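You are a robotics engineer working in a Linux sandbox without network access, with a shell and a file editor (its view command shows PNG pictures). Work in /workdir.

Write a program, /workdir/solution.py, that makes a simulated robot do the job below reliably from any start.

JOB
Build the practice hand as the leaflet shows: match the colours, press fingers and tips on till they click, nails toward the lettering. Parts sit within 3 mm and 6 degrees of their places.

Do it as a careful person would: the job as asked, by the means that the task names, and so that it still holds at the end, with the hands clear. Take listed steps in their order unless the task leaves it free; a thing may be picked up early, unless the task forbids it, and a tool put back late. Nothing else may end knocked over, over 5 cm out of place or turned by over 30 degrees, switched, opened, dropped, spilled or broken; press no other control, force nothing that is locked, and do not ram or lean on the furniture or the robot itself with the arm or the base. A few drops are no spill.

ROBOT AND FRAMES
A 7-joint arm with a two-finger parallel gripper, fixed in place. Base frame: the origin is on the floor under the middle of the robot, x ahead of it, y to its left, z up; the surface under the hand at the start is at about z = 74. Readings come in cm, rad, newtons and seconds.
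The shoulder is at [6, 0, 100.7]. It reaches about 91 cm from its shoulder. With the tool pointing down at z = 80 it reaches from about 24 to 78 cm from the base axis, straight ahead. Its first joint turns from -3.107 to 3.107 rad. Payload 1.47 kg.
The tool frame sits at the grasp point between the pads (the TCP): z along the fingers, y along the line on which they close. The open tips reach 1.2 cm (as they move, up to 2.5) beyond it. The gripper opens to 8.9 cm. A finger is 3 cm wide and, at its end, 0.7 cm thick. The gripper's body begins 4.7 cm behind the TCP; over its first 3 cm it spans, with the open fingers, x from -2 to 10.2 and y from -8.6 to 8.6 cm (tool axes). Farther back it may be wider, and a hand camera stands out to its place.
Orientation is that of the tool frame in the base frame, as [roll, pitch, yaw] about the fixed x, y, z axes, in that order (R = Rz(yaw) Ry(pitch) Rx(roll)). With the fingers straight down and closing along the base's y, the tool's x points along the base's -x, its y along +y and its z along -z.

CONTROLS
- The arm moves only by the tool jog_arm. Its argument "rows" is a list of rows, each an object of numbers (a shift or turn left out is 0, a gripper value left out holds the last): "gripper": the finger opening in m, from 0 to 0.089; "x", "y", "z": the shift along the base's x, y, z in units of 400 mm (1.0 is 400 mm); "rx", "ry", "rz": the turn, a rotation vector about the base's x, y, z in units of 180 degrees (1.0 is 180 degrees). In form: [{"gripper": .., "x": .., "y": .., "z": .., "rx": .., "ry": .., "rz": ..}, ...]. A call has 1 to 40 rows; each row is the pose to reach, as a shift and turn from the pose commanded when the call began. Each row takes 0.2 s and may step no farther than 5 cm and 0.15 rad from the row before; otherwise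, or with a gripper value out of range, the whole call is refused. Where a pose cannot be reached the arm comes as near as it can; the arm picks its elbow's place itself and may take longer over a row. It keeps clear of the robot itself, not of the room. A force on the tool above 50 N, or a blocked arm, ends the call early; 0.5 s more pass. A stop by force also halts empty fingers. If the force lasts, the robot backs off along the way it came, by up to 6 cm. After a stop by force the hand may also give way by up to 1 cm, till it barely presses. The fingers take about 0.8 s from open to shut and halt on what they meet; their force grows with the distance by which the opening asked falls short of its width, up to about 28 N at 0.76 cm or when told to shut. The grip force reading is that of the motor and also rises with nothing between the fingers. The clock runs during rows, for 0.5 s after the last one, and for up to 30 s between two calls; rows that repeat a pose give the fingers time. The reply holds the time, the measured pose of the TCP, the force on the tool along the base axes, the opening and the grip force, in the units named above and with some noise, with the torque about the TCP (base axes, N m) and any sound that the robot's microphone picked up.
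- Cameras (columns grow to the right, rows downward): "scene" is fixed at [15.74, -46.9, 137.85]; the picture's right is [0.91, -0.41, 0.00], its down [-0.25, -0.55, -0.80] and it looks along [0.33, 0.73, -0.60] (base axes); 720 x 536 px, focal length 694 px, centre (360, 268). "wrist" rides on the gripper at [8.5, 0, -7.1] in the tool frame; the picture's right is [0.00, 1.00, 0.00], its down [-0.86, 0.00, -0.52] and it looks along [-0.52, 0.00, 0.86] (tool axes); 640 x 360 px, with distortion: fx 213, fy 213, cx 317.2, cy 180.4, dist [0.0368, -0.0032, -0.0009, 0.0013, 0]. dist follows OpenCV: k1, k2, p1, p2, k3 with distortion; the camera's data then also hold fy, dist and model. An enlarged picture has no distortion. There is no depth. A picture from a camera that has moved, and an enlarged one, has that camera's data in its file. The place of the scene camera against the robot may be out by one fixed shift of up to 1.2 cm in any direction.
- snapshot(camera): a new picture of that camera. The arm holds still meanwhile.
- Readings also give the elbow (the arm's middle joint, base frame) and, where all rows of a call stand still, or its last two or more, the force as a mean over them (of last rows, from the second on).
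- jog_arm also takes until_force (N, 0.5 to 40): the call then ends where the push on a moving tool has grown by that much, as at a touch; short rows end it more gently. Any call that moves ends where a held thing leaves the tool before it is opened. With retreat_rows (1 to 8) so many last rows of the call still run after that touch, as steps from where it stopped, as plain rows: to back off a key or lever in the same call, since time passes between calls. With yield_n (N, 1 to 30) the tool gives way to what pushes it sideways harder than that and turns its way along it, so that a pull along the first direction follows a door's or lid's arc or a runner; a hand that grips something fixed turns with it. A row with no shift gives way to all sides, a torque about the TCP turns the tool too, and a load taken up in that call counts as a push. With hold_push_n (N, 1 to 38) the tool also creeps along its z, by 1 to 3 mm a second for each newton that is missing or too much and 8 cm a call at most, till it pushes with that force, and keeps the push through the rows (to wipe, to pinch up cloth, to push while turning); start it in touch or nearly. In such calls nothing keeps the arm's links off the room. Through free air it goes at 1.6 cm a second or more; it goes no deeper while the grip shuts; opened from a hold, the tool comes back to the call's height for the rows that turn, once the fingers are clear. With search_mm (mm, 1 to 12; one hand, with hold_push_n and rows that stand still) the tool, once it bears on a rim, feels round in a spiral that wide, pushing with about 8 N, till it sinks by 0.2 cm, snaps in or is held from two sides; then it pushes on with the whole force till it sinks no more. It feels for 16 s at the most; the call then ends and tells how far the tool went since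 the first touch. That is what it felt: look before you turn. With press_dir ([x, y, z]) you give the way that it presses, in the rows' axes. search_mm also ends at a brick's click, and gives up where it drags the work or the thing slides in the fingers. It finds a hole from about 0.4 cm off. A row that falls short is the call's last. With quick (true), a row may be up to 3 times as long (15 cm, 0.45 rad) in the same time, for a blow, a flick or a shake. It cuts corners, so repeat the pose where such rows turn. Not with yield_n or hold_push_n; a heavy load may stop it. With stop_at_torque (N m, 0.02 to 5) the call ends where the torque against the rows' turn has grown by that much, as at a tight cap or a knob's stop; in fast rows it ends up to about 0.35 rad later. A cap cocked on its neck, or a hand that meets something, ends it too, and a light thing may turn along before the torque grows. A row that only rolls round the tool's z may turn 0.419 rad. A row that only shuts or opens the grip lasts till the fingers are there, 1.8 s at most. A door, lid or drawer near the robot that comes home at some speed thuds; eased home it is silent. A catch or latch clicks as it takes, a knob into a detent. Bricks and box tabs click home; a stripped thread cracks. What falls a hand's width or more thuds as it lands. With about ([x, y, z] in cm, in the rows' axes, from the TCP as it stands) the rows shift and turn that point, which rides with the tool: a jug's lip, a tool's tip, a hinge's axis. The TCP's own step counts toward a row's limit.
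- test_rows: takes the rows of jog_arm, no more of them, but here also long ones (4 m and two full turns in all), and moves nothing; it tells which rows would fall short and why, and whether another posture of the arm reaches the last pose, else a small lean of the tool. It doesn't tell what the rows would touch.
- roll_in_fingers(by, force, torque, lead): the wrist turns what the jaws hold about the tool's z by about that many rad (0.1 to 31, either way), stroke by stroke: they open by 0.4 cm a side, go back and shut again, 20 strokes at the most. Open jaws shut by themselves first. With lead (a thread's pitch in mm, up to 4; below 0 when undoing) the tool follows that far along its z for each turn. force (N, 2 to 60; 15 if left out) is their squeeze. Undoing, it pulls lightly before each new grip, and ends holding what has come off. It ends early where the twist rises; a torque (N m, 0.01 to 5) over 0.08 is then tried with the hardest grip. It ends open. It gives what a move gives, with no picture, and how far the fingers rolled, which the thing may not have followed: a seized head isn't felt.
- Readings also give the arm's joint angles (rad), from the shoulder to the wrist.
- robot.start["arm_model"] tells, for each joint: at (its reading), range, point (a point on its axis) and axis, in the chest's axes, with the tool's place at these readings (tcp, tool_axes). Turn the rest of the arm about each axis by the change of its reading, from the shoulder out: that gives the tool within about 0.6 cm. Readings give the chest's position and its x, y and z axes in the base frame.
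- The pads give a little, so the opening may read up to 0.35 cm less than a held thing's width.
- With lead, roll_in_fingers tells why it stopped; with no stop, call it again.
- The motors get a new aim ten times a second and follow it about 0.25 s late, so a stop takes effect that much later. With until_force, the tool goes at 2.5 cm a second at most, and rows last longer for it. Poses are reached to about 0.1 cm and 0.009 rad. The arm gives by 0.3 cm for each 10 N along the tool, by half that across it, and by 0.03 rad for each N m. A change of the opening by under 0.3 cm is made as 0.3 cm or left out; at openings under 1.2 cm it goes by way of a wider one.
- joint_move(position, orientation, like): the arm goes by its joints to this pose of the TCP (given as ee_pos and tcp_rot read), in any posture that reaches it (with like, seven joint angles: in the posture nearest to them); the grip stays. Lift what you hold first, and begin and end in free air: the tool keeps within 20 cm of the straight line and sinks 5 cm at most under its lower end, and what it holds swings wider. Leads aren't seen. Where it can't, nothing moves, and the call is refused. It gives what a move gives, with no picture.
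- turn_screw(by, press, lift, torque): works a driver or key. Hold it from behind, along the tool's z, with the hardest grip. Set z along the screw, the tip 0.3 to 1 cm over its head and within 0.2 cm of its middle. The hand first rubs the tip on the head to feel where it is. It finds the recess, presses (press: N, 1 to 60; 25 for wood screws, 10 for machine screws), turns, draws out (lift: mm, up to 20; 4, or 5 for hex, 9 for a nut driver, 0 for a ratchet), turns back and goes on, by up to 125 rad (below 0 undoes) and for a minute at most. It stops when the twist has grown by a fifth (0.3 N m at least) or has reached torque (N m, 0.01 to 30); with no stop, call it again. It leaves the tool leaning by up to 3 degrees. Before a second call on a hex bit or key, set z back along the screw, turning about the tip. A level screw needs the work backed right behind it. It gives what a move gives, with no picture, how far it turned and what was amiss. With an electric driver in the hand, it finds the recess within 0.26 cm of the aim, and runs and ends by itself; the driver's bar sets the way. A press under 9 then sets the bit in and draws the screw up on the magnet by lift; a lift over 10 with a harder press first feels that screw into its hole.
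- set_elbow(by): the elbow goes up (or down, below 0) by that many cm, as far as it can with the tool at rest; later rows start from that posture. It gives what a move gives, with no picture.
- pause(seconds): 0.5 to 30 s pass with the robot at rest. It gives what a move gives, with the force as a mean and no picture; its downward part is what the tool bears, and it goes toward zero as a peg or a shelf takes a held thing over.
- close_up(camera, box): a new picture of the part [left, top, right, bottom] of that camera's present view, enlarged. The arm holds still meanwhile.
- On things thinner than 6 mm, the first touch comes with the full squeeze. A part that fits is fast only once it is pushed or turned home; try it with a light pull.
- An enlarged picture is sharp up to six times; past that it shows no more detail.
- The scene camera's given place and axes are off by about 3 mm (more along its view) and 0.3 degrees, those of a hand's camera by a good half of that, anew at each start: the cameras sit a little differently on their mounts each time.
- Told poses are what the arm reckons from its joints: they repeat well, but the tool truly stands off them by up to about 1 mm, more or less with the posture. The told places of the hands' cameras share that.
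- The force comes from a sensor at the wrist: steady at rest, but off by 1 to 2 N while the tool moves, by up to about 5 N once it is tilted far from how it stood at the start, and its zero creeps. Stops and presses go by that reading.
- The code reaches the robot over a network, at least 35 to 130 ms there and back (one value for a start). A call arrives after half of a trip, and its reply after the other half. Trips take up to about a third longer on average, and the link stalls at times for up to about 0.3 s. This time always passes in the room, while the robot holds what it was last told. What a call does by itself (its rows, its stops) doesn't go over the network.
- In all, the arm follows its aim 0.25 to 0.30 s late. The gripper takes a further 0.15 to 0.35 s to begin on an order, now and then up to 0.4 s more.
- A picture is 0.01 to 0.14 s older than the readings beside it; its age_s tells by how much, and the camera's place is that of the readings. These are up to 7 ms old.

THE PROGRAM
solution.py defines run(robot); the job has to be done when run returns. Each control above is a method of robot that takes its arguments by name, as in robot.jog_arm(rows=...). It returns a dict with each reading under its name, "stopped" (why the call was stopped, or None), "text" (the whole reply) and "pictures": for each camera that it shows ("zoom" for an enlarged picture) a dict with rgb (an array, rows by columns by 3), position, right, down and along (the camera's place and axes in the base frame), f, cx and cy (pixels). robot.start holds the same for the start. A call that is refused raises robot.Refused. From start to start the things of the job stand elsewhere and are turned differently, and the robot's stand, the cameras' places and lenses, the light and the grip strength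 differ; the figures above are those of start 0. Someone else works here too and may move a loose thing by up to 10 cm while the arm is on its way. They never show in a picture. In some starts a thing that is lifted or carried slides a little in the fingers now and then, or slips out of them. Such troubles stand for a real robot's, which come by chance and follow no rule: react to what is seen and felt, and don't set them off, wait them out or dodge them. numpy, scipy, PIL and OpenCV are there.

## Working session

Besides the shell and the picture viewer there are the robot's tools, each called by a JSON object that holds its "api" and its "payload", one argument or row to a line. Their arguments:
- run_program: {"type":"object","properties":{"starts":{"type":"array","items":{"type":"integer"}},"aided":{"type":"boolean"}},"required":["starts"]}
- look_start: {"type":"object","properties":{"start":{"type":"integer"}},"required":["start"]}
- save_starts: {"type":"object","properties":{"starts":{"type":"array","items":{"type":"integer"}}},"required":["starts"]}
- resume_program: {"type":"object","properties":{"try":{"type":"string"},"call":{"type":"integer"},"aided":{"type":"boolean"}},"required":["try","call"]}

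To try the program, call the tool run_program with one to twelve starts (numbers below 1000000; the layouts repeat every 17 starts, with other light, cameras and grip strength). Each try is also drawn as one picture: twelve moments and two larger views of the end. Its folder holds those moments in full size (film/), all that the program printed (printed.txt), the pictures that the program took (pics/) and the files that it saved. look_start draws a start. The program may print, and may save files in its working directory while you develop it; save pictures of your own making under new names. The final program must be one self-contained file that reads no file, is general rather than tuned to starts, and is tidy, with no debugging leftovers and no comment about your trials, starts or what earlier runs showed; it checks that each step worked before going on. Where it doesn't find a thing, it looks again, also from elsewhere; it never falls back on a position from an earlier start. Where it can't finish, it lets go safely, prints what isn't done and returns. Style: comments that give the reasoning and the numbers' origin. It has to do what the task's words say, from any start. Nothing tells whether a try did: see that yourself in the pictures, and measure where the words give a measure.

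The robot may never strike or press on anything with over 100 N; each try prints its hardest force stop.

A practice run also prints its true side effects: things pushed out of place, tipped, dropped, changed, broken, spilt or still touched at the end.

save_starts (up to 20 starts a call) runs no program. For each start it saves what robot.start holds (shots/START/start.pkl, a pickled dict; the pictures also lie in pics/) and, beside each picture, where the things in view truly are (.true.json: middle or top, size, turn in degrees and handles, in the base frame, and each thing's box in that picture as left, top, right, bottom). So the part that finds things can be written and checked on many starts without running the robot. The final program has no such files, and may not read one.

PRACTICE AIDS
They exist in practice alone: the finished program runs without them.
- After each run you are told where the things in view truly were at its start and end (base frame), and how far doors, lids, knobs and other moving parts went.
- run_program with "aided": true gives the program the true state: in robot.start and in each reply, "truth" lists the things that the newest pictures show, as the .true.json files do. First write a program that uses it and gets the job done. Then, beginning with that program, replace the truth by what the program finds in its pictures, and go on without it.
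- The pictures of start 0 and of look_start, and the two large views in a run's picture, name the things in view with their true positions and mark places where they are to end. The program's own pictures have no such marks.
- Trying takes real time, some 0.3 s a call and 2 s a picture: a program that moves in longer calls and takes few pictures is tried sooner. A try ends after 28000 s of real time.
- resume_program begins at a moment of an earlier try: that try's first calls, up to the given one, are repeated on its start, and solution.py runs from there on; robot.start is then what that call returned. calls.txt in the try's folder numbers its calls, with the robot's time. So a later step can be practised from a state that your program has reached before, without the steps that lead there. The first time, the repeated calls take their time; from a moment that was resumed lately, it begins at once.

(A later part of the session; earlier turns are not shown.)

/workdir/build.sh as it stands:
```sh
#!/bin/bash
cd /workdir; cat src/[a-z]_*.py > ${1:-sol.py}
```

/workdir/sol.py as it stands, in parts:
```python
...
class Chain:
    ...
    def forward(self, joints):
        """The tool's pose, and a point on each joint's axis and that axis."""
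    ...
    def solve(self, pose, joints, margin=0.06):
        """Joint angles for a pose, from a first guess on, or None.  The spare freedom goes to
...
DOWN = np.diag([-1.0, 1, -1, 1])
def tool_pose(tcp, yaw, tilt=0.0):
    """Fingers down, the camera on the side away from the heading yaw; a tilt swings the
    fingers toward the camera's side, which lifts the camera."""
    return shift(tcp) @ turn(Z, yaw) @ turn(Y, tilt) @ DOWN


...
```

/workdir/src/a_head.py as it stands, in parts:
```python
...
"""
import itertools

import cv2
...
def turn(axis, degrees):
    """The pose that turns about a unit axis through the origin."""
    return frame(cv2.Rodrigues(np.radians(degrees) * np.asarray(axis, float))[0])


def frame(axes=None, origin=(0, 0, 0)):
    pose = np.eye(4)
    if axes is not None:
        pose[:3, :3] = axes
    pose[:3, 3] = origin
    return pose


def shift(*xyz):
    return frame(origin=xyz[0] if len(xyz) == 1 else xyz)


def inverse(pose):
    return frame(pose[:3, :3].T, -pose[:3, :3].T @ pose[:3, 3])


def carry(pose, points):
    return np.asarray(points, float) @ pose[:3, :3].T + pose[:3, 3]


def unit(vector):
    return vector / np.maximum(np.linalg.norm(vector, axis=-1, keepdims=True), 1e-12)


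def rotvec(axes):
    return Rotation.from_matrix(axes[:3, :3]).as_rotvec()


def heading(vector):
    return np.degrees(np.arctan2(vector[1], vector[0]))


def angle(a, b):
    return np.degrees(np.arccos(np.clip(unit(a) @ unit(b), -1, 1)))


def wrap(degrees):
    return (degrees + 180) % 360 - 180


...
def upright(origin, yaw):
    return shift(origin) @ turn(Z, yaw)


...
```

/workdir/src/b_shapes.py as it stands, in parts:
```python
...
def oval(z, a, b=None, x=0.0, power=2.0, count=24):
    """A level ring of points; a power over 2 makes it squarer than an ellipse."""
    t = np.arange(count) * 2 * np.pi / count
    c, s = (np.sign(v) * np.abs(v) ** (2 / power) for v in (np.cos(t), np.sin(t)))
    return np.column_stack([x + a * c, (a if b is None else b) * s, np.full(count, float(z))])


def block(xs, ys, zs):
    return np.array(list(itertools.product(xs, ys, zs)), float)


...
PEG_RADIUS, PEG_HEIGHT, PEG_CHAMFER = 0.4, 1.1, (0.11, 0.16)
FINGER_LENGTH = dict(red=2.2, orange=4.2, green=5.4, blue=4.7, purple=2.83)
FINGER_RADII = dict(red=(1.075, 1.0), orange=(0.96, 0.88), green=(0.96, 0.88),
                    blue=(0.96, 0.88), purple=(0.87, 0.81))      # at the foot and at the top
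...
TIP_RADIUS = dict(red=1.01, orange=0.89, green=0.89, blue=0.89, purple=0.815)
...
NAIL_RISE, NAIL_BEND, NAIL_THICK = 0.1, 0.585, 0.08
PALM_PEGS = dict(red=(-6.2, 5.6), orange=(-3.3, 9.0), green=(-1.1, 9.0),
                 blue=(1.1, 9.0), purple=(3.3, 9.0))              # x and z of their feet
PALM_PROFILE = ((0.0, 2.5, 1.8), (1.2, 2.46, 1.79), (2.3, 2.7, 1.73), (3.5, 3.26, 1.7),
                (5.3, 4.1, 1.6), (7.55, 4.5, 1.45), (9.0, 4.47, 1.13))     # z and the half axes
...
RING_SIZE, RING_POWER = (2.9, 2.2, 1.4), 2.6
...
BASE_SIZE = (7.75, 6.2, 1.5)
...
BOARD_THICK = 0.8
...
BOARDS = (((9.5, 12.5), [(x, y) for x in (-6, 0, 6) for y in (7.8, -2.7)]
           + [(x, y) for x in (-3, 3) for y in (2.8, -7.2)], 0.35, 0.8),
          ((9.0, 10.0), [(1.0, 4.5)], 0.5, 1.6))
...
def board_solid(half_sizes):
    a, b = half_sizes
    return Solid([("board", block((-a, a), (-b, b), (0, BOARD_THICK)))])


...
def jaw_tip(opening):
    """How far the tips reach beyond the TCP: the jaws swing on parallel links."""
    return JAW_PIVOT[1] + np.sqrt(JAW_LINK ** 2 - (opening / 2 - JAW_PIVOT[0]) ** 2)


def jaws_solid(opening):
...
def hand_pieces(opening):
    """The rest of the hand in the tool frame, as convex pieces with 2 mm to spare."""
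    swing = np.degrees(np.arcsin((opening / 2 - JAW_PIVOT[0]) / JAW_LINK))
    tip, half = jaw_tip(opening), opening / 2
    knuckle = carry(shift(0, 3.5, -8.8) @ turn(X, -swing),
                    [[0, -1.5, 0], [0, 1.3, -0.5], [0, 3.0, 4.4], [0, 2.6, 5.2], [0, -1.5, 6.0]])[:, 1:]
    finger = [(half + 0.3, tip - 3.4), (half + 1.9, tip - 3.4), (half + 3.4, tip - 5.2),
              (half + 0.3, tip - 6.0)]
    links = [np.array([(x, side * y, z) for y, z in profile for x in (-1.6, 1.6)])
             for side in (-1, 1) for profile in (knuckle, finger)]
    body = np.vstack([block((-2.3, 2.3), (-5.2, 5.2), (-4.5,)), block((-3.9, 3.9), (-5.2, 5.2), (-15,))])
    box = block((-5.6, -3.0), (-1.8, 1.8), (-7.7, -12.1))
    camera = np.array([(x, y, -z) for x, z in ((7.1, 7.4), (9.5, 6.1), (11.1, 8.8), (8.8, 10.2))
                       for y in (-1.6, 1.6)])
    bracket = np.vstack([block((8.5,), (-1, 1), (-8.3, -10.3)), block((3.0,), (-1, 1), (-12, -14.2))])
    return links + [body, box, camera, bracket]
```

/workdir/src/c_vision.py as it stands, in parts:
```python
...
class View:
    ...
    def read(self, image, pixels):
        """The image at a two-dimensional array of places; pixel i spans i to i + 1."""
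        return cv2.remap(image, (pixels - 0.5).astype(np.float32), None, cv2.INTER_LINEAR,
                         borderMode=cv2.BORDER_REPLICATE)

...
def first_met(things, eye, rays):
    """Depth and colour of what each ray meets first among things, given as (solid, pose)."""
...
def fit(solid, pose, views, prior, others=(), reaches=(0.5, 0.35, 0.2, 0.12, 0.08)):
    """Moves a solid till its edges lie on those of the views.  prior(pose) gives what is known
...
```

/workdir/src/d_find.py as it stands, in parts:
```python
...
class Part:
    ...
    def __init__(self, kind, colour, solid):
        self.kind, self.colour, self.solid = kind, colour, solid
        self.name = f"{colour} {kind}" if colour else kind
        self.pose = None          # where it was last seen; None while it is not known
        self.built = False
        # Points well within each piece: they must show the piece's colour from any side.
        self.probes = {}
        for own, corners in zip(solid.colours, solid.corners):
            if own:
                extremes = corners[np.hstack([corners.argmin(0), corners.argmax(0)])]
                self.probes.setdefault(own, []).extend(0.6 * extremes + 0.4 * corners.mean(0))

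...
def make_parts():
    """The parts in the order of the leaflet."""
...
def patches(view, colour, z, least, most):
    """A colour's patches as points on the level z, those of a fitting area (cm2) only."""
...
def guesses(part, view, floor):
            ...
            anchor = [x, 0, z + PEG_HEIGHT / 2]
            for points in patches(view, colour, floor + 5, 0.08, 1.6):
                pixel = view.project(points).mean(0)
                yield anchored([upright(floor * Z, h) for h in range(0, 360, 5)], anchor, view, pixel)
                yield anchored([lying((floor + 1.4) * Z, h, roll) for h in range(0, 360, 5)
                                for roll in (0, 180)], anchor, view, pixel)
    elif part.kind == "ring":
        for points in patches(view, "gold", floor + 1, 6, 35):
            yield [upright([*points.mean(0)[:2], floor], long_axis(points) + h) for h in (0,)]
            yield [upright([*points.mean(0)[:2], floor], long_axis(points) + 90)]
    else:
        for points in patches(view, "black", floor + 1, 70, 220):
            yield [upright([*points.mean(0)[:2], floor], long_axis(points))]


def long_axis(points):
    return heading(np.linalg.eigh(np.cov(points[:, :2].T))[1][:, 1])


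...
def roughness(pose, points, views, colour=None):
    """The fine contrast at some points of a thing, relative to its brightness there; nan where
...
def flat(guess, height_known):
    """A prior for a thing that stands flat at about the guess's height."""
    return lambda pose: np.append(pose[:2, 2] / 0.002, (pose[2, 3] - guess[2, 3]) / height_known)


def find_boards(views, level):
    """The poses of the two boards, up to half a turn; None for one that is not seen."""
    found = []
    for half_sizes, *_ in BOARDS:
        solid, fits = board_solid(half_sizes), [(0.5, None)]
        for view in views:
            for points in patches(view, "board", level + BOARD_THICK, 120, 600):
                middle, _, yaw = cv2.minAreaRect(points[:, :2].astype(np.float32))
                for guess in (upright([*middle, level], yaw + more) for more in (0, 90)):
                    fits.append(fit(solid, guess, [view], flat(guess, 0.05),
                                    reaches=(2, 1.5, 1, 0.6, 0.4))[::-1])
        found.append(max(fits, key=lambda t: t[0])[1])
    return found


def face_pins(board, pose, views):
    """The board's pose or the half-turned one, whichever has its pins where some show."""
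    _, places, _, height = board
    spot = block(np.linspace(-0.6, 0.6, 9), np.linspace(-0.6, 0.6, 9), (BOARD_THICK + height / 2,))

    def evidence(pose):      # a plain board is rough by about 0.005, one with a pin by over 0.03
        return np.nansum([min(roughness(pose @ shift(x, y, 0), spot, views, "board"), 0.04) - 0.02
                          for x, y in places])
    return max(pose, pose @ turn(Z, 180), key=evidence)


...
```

```bash
cd /workdir; python3 - <<'E'
s=open('src/d_find.py').read()
a=s.index('def find_boards'); b=s.index('def face_pins')
s=s[:a]+'''def find_boards(views, level):
    """The poses of the two boards, up to half a turn; None for one that is not seen."""
    fits = []
    for view in views:
        for points in patches(view, "board", level + BOARD_THICK, 120, 600):
            middle, _, yaw = cv2.minAreaRect(points[:, :2].astype(np.float32))
            for which, more in itertools.product((0, 1), (0, 90)):
                guess = upright([*middle, level], yaw + more)
                pose, quality = fit(board_solid(BOARDS[which][0]), guess, [view], flat(guess, 0.05),
                                    reaches=(2, 1.5, 1, 0.6, 0.4))
                fits.append((quality, which, pose))
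    found = [None, None]
    for quality, which, pose in sorted(fits, key=lambda t: -t[0]):
        other = found[1 - which]
        if quality > 0.45 and found[which] is None and (other is None or apart(other, pose) > 15):
            found[which] = pose
    return found


'''+s[b:]
s=s.replace('''    def evidence(pose):      # a plain board is rough by about 0.005, one with a pin by over 0.03
        return np.nansum([min(roughness(pose @ shift(x, y, 0), spot, views, "board"), 0.04) - 0.02''','''    def evidence(pose):      # a plain board is rough by about 0.01, one with a pin by 0.08
        return np.nansum([min(roughness(pose @ shift(x, y, 0), spot, views, "board"), 0.07) - 0.04''')
s=s.replace('''        self.built = False
''','''        self.built = False
        self.misses = []          # tool poses at which taking it from there has failed
''')
s=s.replace('''            yield [upright([*points.mean(0)[:2], floor], long_axis(points) + h) for h in (0,)]
            yield [upright([*points.mean(0)[:2], floor], long_axis(points) + 90)]
''','''            for more in (0, 45, 90, 135):
                yield [upright([*points.mean(0)[:2], floor], long_axis(points) + more)]
''')
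open('src/d_find.py','w').write(s)
s=open('src/a_head.py').read()
s=s.replace('''def wrap(degrees):''','''def apart(a, b):
    return np.linalg.norm(a[:3, 3] - b[:3, 3])


def twist(a, b):
    return np.degrees(np.linalg.norm(rotvec(inverse(a) @ b)))


def wrap(degrees):''')
s=s.replace("import itertools\n","import functools\nimport itertools\nfrom collections import namedtuple\n")
open('src/a_head.py','w').write(s)
s=open('src/b_shapes.py').read()
s=s.replace("    return links + [body, box, camera, bracket]","    flange = np.vstack([oval(z, 4.3, 6.2, count=12) for z in (-15, -19)])\n    return links + [body, box, camera, bracket, flange]")
open('src/b_shapes.py','w').write(s)
E
cat > src/g_room.py <<'E'


# ---------------------------------------------------------------- room to move

def surface(pieces, spacing):
    """Points all over convex pieces, about so far apart."""
    points = []
    for corners in pieces:
        for triangle in corners[ConvexHull(corners).simplices]:
            n = int(np.linalg.norm(triangle - np.roll(triangle, 1, 0), axis=1).max() / spacing) + 1
            i, j = np.triu_indices(n + 1)
            points.append(np.column_stack([i, j - i, n - j]) @ triangle / n)
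    points = np.vstack(points)
    first = np.unique(np.round(points / (0.8 * spacing)), axis=0, return_index=True)[1]
    return np.vstack([points[first], *pieces]).astype(np.float32)


@functools.lru_cache(maxsize=None)
def hand_points(millimetres):
    opening = millimetres / 10
    return np.vstack([surface(jaws_solid(opening).corners, 0.3), surface(hand_pieces(opening), 0.8)])


def hand_at(tool, opening):
    return carry(tool, hand_points(round(10 * opening)))


class Clutter:
    """Height maps of the floor (table and boards) and of what stands on it.  What clears them
    at some pose can also come straight down to that pose."""
    CELL = 0.125
    MARGINS = (0.125, 0.25, 0.5, 1.0, 2.0)

    def __init__(self, things, boards, level):
        corners = np.vstack([carry(pose, solid.points) for solid, pose in things + boards]
                            + [np.zeros((0, 3))] * bool(things + boards) or [np.zeros((1, 3))])
        self.corner = corners.min(0)[:2] - 10
        self.count = 8 * (1 + (corners.max(0)[:2] + 10 - self.corner).astype(int))
        self.floor = self.widen(self.draw(boards, level), 2)
        self.tops, top, done = [], self.draw(things, 0), 0
        for cells in (round(margin / self.CELL) for margin in self.MARGINS):
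            top, done = self.widen(top, cells - done), cells
            self.tops.append(top)
        # For the arm's links: cells of 1 cm, widened by 7 cm in all.
        self.coarse = self.widen(np.maximum(top[::8, ::8], self.floor[::8, ::8]), 5)

    def draw(self, things, ground):
        heights = np.full(self.count, ground, np.float32)
        for solid, pose in things:
            for corners, planes in zip(solid.corners, solid.planes):
                corners, planes = carry(pose, corners), planes @ inverse(pose)
                cells = (corners[:, :2] - self.corner) / self.CELL - 0.5
                low = cells.min(0).astype(int)
                mask = np.zeros(cells.max(0).astype(int) + 2 - low, np.uint8)
                hull = cv2.convexHull(np.round(16 * (cells - low)[:, ::-1]).astype(np.int32))
                i, j = (np.argwhere(cv2.fillConvexPoly(mask, hull, 1, shift=4)) + low).T
                places = np.column_stack([self.corner + self.CELL * (np.column_stack([i, j]) + 0.5),
                                          np.zeros(len(i)), np.ones(len(i))])
                roofs = planes[planes[:, 2] > 0.3]
                top = np.min(-places @ roofs.T / roofs[:, 2], axis=1, initial=corners[:, 2].max())
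                heights[i, j] = np.maximum(heights[i, j], top)
        return heights

    @staticmethod
    def widen(heights, cells):
        for i in range(cells):      # squares and crosses in turn make nearly a disc
            heights = cv2.dilate(heights, cv2.getStructuringElement(
                cv2.MORPH_RECT if i % 2 == 0 else cv2.MORPH_CROSS, (3, 3)))
        return heights

    def cells(self, points):
        return tuple(np.clip((points[:, :2] - self.corner) / self.CELL, 0, self.count - 1).astype(int).T)

    def gap(self, points):
        """The least height of the points over the floor."""
        return np.min(points[:, 2] - self.floor[self.cells(points)])

    def room(self, points):
        """The widest of the margins that all the points keep from the things."""
        cells, kept = self.cells(points), 0.0
        for margin, top in zip(self.MARGINS, self.tops):
            if np.any(points[:, 2] < top[cells] + margin):
                break
            kept = margin
        return kept

    def spares(self, chain, joints):
        """Whether the wrist and the forearm, 6.5 cm in radius at most, keep clear."""
        tool, points, _ = chain.forward(joints)
        line = np.vstack([carry(tool, [[0, 0, -22], [0, 0, -25]]), np.linspace(points[4], points[3], 9)])
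        i, j = self.cells(line)
        return np.all(line[:, 2] > self.coarse[i // 8, j // 8] + 7.5)


class World:
    """What is known to stand on the table."""

    def __init__(self):
        self.level = 74.0
        self.parts = make_parts()
        self.base, self.ring, self.palm = self.parts[:3]
        self.boards, self.fixtures = [], []
        self.marks = []           # points that are known to be on the table

    def things(self, without=None):
        return self.fixtures + [(part.solid, part.pose) for part in self.parts
                                if part.pose is not None and part is not without]

    def clutter(self, without=None):
        return Clutter(self.things(without), self.boards, self.level)

    def floor(self, point):
        boarded = any(np.all(np.abs(carry(inverse(pose), point)[:2]) < solid.points.max(0)[:2])
                      for solid, pose in self.boards)
        return self.level + BOARD_THICK * boarded

    def host(self, part):
        """What a part goes onto."""
        if part.kind == "tip":
            return next(p for p in self.parts if p.kind == "finger" and p.colour == part.colour)
        return self.palm if part.kind == "finger" else self.base

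    def seat(self, part):
        """The pose that a part is to have, on its host as that stands now."""
        if part.kind in ("ring", "palm"):
            return self.base.pose @ shift(0, 0, BASE_SIZE[2] + RING_SIZE[2] * (part.kind == "palm"))
        palm = self.palm.pose if self.palm.built else self.seat(self.palm)
        x, z = PALM_PEGS[part.colour]
        seat = palm @ shift(x, 0, z)
        if part.kind == "tip":
            finger = self.host(part)
            top = (finger.pose if finger.built else seat) @ shift(0, 0, FINGER_LENGTH[part.colour])
            seat = frame(seat[:3, :3], top[:3, 3])
        return seat
E
cat > src/h_plan.py <<'E'


# ---------------------------------------------------------------- planning

# use: "fit" goes on to the seat; "stand" sets a lying part upright; "shift" moves it as it is.
Grasp = namedtuple("Grasp", "merit use tool held width opening joints", defaults=(None, None))


def pinches(pose, line, across, leans, depths):
    """Ways to pinch a part along a line in it (two ends), the jaws closing along across:
    (tool, lean, length of the line between the pads).  The pads' lower corner goes so deep
    under the line's middle; the hand leans to either side, its camera up or down."""
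    line = carry(pose, np.linspace(*line, 21))
    length = np.linalg.norm(line[-1] - line[0])
    up = pose[:3, 2] if abs(pose[2, 2]) > 0.7 else np.cross(pose[:3, 2], across)
    up = unit(up) * np.sign(up[2])
    grip = frame(np.column_stack([np.cross(across, up), across, up]), line[10])
    places = np.arange(-length / 2 - 0.5, length / 2 + 2.6, 0.25)
    for side, lean, x, depth in itertools.product((0, 180), leans, places, depths):
        tips = grip @ turn(Z, side) @ shift(x, 0, -depth) @ turn(Y, lean) @ shift(-1.58, 0, 0) @ DOWN
        local = carry(inverse(tips), line)
        # The rubber ends 1.1 mm short of the jaw; another 1.5 mm are for errors.
        covered = length * np.mean((np.abs(local[:, 0]) < 1.3) & (local[:, 2] < -0.26))
        if covered > 0.4:
            for camera in (0, 180):
                yield tips @ turn(Z, camera), lean, covered


def drop(held, opening):
    """How far a part falls from a hand that stands it up and goes down till it touches."""
    return max(0.0, -hand_at(inverse(held), opening)[:, 2].min())


def grasps(part, pose, aside=0.0):
    """All ways to take a part at a pose, whatever is around it, the best first.
    aside: how far along the part's x the pads are to lie when it is fitted."""
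    found, lies = [], abs(pose[2, 2]) < 0.7

    def add(merit, use, tips, width, pose=pose):
        tool = tips @ shift(0, 0, -jaw_tip(width))
        found.append(Grasp(merit, use, tool, inverse(tool) @ pose, width))

    def add_lying(line, across, width, leans, depths, fall):
        for tips, lean, covered in pinches(pose, line, across, leans, depths):
            add(min(covered, 1.5) - 0.02 * lean - 4, "shift", tips, width)
            if angle(tips[:3, 2], -pose[:3, 2]) < 71:
                falls = drop(found[-1].held, width)
                if falls < fall:
                    add(min(covered, 1.0) - 0.6 * falls / fall, "stand", tips, width)

    if part.kind in ("finger", "tip"):
        if part.kind == "finger":
            width, top = sum(FINGER_RADII[part.colour]) + 0.06, FINGER_LENGTH[part.colour] - 0.1
        else:       # a tip narrows from 1.7 cm up; its nail stands out to one side
            width, top = 2 * TIP_RADIUS[part.colour] + NAIL_RISE, 1.7
        if lies:
            add_lying((0.1 * Z, top * Z), unit(np.cross(Z, pose[:3, 2])), width,
                      (0, 12, 25, 30, 36, 45), (0.9, 0.75, 0.6), 0.35)
            return sorted(found, key=lambda g: -g.merit)
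        # In the hand the jaws must close from front to back, or the neighbours are in the way.
        low = max(0.3, top - 3.4)
        middle = -NAIL_RISE / 2 * (part.kind == "tip")
        for yaw in range(0, 360, 15):
            turned = pose @ turn(Z, yaw)
            if part.kind == "finger" or yaw == 0:
                for camera in (0, 180):
                    add(0, "fit", turned @ tool_pose((aside, middle, low), camera), width, turned)
            for lean in (0, 25):
                add(-3 - 0.02 * lean, "shift", turned @ tool_pose((0, 0, low + 0.03 * lean), 0, -lean), width)
    elif part.kind == "ring":
        for axis in (1, 0):
            for tips, lean, covered in pinches(pose, (0.35 * Z, 1.1 * Z), pose[:3, axis],
                                               (0, 15, 30, 40, 50, 58), (0.55, 0.7)):
                off = abs(carry(inverse(tips), carry(pose, 0.7 * Z))[0])
                if off < 1.0:
                    for merit, use in ((0, "fit"), (-3, "shift")):
                        add(merit + covered - 0.02 * lean - 0.3 * off + 0.2 * axis, use, tips,
                            2 * RING_SIZE[axis])
    else:
        pegs, pegs_width = (9.1 * Z, 9.9 * Z), 2 * (PALM_PEGS["purple"][0] + PEG_RADIUS)
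        if lies:
            add_lying(pegs, pose[:3, 0], pegs_width, (55, 60, 65), (0.7, 0.85, 1.0), 0.3)
            add_lying((0.1 * Z, 1.4 * Z), pose[:3, 0], 2 * PALM_PROFILE[0][1], (25, 35, 45), (0.6, 0.9), 1.5)
        else:
            for yaw, lean in itertools.product((0, 180), (0, 10, 20, 30, 40, -10, -20, -30, -40)):
                tips = pose @ tool_pose((0, 0, 7.0), yaw, lean) @ shift(0, 0, 2.0)
                add(-0.03 * abs(lean), "fit", tips, 3.2)
                add(-0.03 * abs(lean) - 3, "shift", tips, 3.2)
            for tips, lean, covered in pinches(pose, pegs, pose[:3, 0], (0, 15, 25, 35, 45), (0.35, 0.5)):
                add(covered - 0.02 * lean - 4.5, "shift", tips, pegs_width)
    return sorted(found, key=lambda g: -g.merit)


class Planner:
    """Finds postures, paths, grasps and free places."""

    def __init__(self, arm, world):
        self.arm, self.chain, self.world = arm, arm.chain, world

    def bearing(self, point):
        return heading(point - self.chain.shoulder)

    def distance(self, point):
        return np.linalg.norm((point - self.chain.shoulder)[:2])

    def posture(self, tool, clutter, guess=None):
        """Joint angles for a pose with the elbow up and bent, the last joint off its stops and
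        the arm clear of the table and of its own stand; or None."""
        ahead = np.radians(self.bearing(tool[:3, 3]))
        if np.linalg.norm(carry(tool, -24.7 * Z) - self.chain.shoulder) > 73:      # the links' length
            return None
        guesses = [[ahead, 0.5, 0, 1.5, roll, 1.1, 0] for roll in (0, 1.3, -1.3)]
        for start in guesses if guess is None else [guess]:
            joints = self.chain.solve(tool, start)
            if (joints is not None and abs(joints[2]) < 1.0 and joints[3] > 0.7 and joints[5] > -0.8
                    and abs(joints[6]) < 2.9 and self.distance(self.chain.forward(joints)[1][4]) > 18
                    and clutter.spares(self.chain, joints)):
                return joints

    def load(self, tool, opening, cargo):
        """The points of the hand and of what it holds, given as (solid, pose in the tool)."""
        points = hand_at(tool, opening)
        return np.vstack([points, carry(tool @ cargo[1], cargo[0].points)]) if cargo else points

    def above(self, tool, opening, cargo, clutter, least):
        """The lowest pose over one, by least or more, from which the hand is free to travel."""
        for rise in np.arange(least, 30):
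            points = self.load(shift(rise * Z) @ tool, opening, cargo)
            if clutter.room(points) >= 1 and clutter.gap(points) > 1.5:
                break
        return shift(rise * Z) @ tool

    def legs(self, start, end, clutter, cargo):
        """Stops on the way from some joint angles to others, or None if it is not clear.  The
        way is split where it bows out too far for one joint_move."""
        ways = np.linspace(start, end, 4 + int(np.abs(end - start)[:6].max() / 0.04 + abs(end - start)[6] / 0.2))
        tools = [self.chain.forward(joints)[0] for joints in ways]
        places = np.array([tool[:3, 3] for tool in tools])
        for joints, tool in zip(ways[1:-1], tools[1:-1]):
            # The margin grows with the distance from the ends.
            spare = min(2.5, 0.4 * apart(tool, tools[0]), 0.4 * apart(tool, tools[-1]))
            points = self.load(shift(-spare * Z) @ tool, self.arm.opening, cargo)
            if clutter.room(points) < 0.5 or clutter.gap(points) < 0.8 or not clutter.spares(self.chain, joints):
                return None
        sinks = min(places[0, 2], places[-1, 2]) - places[:, 2].min()
        bows = np.linalg.norm(places - np.linspace(places[0], places[-1], len(ways)), axis=1).max()
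        middle = places[:, 2].argmin() if sinks > 3.5 else len(ways) // 2
        return [(tools[middle], ways[middle])] * bool(sinks > 3.5 or bows > 14) + [(tools[-1], end)]

    def route(self, goal, joints, clutter, cargo):
        """The stops of a clear way to a pose, as low as it may be: up, across and down."""
        ends = ((self.arm.tool, self.arm.joints), (goal, joints))
        for height in min(self.arm.tool[2, 3], goal[2, 3]) + np.array([0, 4, 8, 12, 17, 23, 30, 38]):
            ways = [ends[0][1]]
            for tool, angles in ends:
                rise = height - tool[2, 3]
                inward = unit((self.chain.shoulder - tool[:3, 3]) * [1, 1, 0])
                raised = (self.chain.solve(shift(rise * Z + back * inward) @ tool, angles)
                          for back in (0, 0.3 * rise, 0.7 * rise) if rise > 1)
                ways += itertools.islice((q for q in raised if q is not None and abs(q[6]) < 3
                                          and abs(q[6] - angles[6]) < 1 and q[3] > 0.6), 1)
            ways.append(joints)
            stops = []
            for start, end in zip(ways, ways[1:]):
                leg = self.legs(start, end, clutter, cargo)
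                if leg is None:
                    break
                stops += leg
            else:
                return stops[:-1] + [(goal, joints)]

    def viewpoint(self, target, yaw, slant, distance, clutter, cargo=None, hidden=()):
        """A free pose and posture with the camera at a distance from a target, as near as may be
        to a yaw and to a slant of its line of sight (toward the camera's side)."""
        wishes = itertools.product(range(-180, 180, 15), (0, 12, 24, 36, 48, -12, -24, -36, -48), (0, 5, 11))
        for turned, slanted, more in sorted(wishes, key=lambda w: abs(w[0]) / 40 + abs(w[1] - slant) / 25 + w[2] / 6):
            # The picture is free from about 2 to 24 degrees off the fingers' direction.
            tool = tool_pose((0, 0, 0), yaw + turned, np.clip(0, 2 - slanted, 24 - slanted))
            sight = (turn(Z, yaw + turned) @ turn(Y, -slanted))[:3, 2]
            eye = target + (distance + more) * sight
            tool = shift(eye - self.arm.camera(tool)[:3, 3]) @ tool
            points = self.load(tool, self.arm.opening, cargo)
            if (clutter.room(points) >= 2 and clutter.gap(points) > 2
                    and first_met(hidden, eye, -sight[None])[0][0] > distance + more - 1.2):
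                joints = self.posture(tool, clutter)
                if joints is not None:
                    return tool, joints

    def seats(self, part, held, clutter):
        """The tool poses and postures that put a held part in its seat, the handiest first."""
        found = []
        for yaw in (0, 180) if part.kind == "ring" else (0,):
            tool = self.world.seat(part) @ turn(Z, yaw) @ inverse(held)
            joints = self.posture(tool, clutter)
            over = shift(6 * Z) @ tool
            if (joints is not None and self.posture(over, clutter, joints) is not None
                    and clutter.room(hand_at(shift(9 * Z * (part.kind in ("finger", "tip"))) @ tool, 5)) > 0):
                found.append((tool, joints))
        return sorted(found, key=lambda t: abs(t[1][6]))

    def aside(self, part):
        """The pads are nearly as wide as the gap between two neighbours: keep off a tall one."""
        if part.kind not in ("finger", "tip"):
            return 0.0
        seat = self.world.seat(part)
        tall = [carry(inverse(seat), p.pose[:3, 3])[0] for p in self.world.parts[3:] if p.built
                and p.colour != part.colour and carry(p.pose, p.solid.points)[:, 2].max() > seat[2, 3] + 0.3]
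        tall += [2.0] * (part.colour == "red")          # the palm stands beside the thumb
        return -0.25 * sum({np.sign(x) for x in tall if abs(x) < 2.6})

    def grasp(self, part, pose=None, uses=("fit", "stand", "shift"), like=None, within=180, clutter=None):
        """The best grasp that has room, is in reach and leads on; or None.  Of good ones it takes
        one that is turned little from the pose like, and by within degrees at most."""
        misses, pose = (part.misses, part.pose) if pose is None else ([], pose)
        clutter = clutter or self.world.clutter(part)
        own = Clutter([(part.solid, pose)], [], 0)
        fair, postures = [], {}
        for grasp in grasps(part, pose, self.aside(part)):
            if fair and grasp.merit < max(g.merit for g in fair):
                break
            turned = 0 if like is None else twist(like, grasp.tool)
            shut = hand_at(grasp.tool, grasp.width)
            if grasp.use not in uses or turned > within or clutter.gap(shut) < 0.1:
                continue
            room, opening = 0, None
            for gap in (0.6, 0.4, 0.28):
                wide = min(grasp.width + 2 * gap + 0.4 * (part.kind == "palm"), 8.8)
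                points = hand_at(grasp.tool, wide)
                free = min(clutter.room(points), clutter.room(shut), own.room(points), gap - 0.1)
                if free > room and clutter.gap(points) > 0.1:
                    room, opening = free, wide
            if not room:
                continue
            key = (grasp.use == "fit", *np.round(grasp.tool[:3, :2].ravel(), 2))
            if key not in postures:
                joints = self.posture(grasp.tool, clutter)
                leads_on = (joints is not None and self.posture(shift(5 * Z) @ grasp.tool, clutter, joints) is not None
                            and (grasp.use != "fit" or self.seats(part, grasp.held, clutter)))
                postures[key] = joints if leads_on else None
            joints = postures[key]
            if joints is not None:
                missed = sum(twist(miss, grasp.tool) < 4 and apart(miss, grasp.tool) < 0.45 for miss in misses)
                cost = (1.5 * (0.5 - room) + 1.5 * missed + 0.003 * turned + 0.02 * abs(joints[6])
                        + 0.5 * max(0, 1.0 - joints[3]))
                fair.append(grasp._replace(merit=grasp.merit - cost, opening=opening, joints=joints))
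        return max(fair, key=lambda g: g.merit, default=None)

    def spots(self, part, clutter, radius, near):
        """Flat, free places on the table, the most suitable first."""
        marks = np.array(self.world.marks)[:, :2]
        hull = ConvexHull(marks).equations
        places = block(*(np.arange(a, b, 1.5) for a, b in zip(marks.min(0), marks.max(0))), (0,))
        found = []
        for place in places:
            inside = -np.max(hull[:, :2] @ place[:2] + hull[:, 2])
            away = self.distance(place)
            if inside > radius and 34 < away < 66:
                place[2] = self.world.floor(place)
                foot, wide = (place + oval(0, r, count=12) for r in (radius, radius + 1.0))
                level = all(self.world.floor(p) == place[2] for p in foot) and clutter.gap(foot) > -0.1
                room = min(clutter.room(place + 2.1 * Z + oval(0, r, count=16)) for r in (0, radius, radius + 1))
                if level and room >= 1 and clutter.room(np.vstack([place, foot, wide]) + 0.3 * Z) >= 0.25:
                    found.append((0.05 * np.linalg.norm(place - near) + 0.1 * max(0, away - 54) - 0.5 * room
                                  - 0.2 * min(inside, 8), place))
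        return [place for _, place in sorted(found, key=lambda t: t[0])]

    def landing(self, part, grasp, shunned=()):
        """Where to set a held part down: the tool's pose and posture there, or None."""
        clutter = self.world.clutter(part)
        if grasp.use == "stand" or abs((grasp.tool @ grasp.held)[2, 2]) > 0.7:
            attitude = np.eye(4)
        else:       # it stays lying, but level
            was = grasp.tool @ grasp.held
            attitude = turn(unit(np.cross(was[:3, 2], Z)), angle(was[:3, 2], Z) - 90) @ frame(was[:3, :3])
        shape = carry(attitude, part.solid.points)
        lowest = shape[shape[:, 2] < shape[:, 2].min() + 0.5]
        middle = np.append((lowest.min(0) + lowest.max(0))[:2] / 2, shape[:, 2].min())
        radius = np.linalg.norm((lowest - middle)[:, :2], axis=1).max() + 0.7
        attitude = shift(-middle) @ attitude
        falls = drop(grasp.held, grasp.width) if grasp.use == "stand" else 0.0
        tried = list(shunned)
        for place in self.spots(part, clutter, radius, self.arm.tool[:3, 3]):
            if any(np.linalg.norm(place - other) < 2.5 for other in tried):
                continue
            tried.append(place)
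            ways = []
            for yaw in range(0, 360, 15):
                pose = upright(place, yaw) @ attitude
                tool = shift(falls * Z) @ pose @ inverse(grasp.held)
                points = self.load(tool, min(grasp.width + 1.2, 8.8), (part.solid, grasp.held))
                if clutter.room(points) >= 1 and clutter.gap(points) > -0.3:
                    joints = self.posture(tool, clutter)
                    if joints is not None and self.posture(shift(5 * Z) @ tool, clutter, joints) is not None:
                        ways.append((np.abs(joints - self.arm.joints) @ [2, 2, 1, 2, 1, 1, 0.5], pose, tool, joints))
            for _, pose, tool, joints in sorted(ways, key=lambda t: t[0])[:5]:
                if self.grasp(part, pose, ("fit", "stand"), clutter=clutter):
                    return tool, joints
E
./build.sh; python3 -c "import sol"
```

```text
(no output)
```

```bash
cd /workdir; ls; cat build.sh; wc -l src/*
```

```text
ba.py
build.sh
dev.py
exp
meas.py
mont.py
pics
runs
shots
sol.py
solution.py
src
start0
t1.py
t10.py
t11.py
t2.py
t3.py
t4.py
t5.py
t6.py
t7.py
t8.py
t9.py
view
#!/bin/bash
cd /workdir; cat src/[a-z]_*.py > ${1:-sol.py}
   83 src/a_head.py
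  197 src/b_shapes.py
  240 src/c_vision.py
  232 src/d_find.py
   47 src/e_arm.py
   92 src/f_robot.py
  134 src/g_room.py
  297 src/h_plan.py
 1322 total
```

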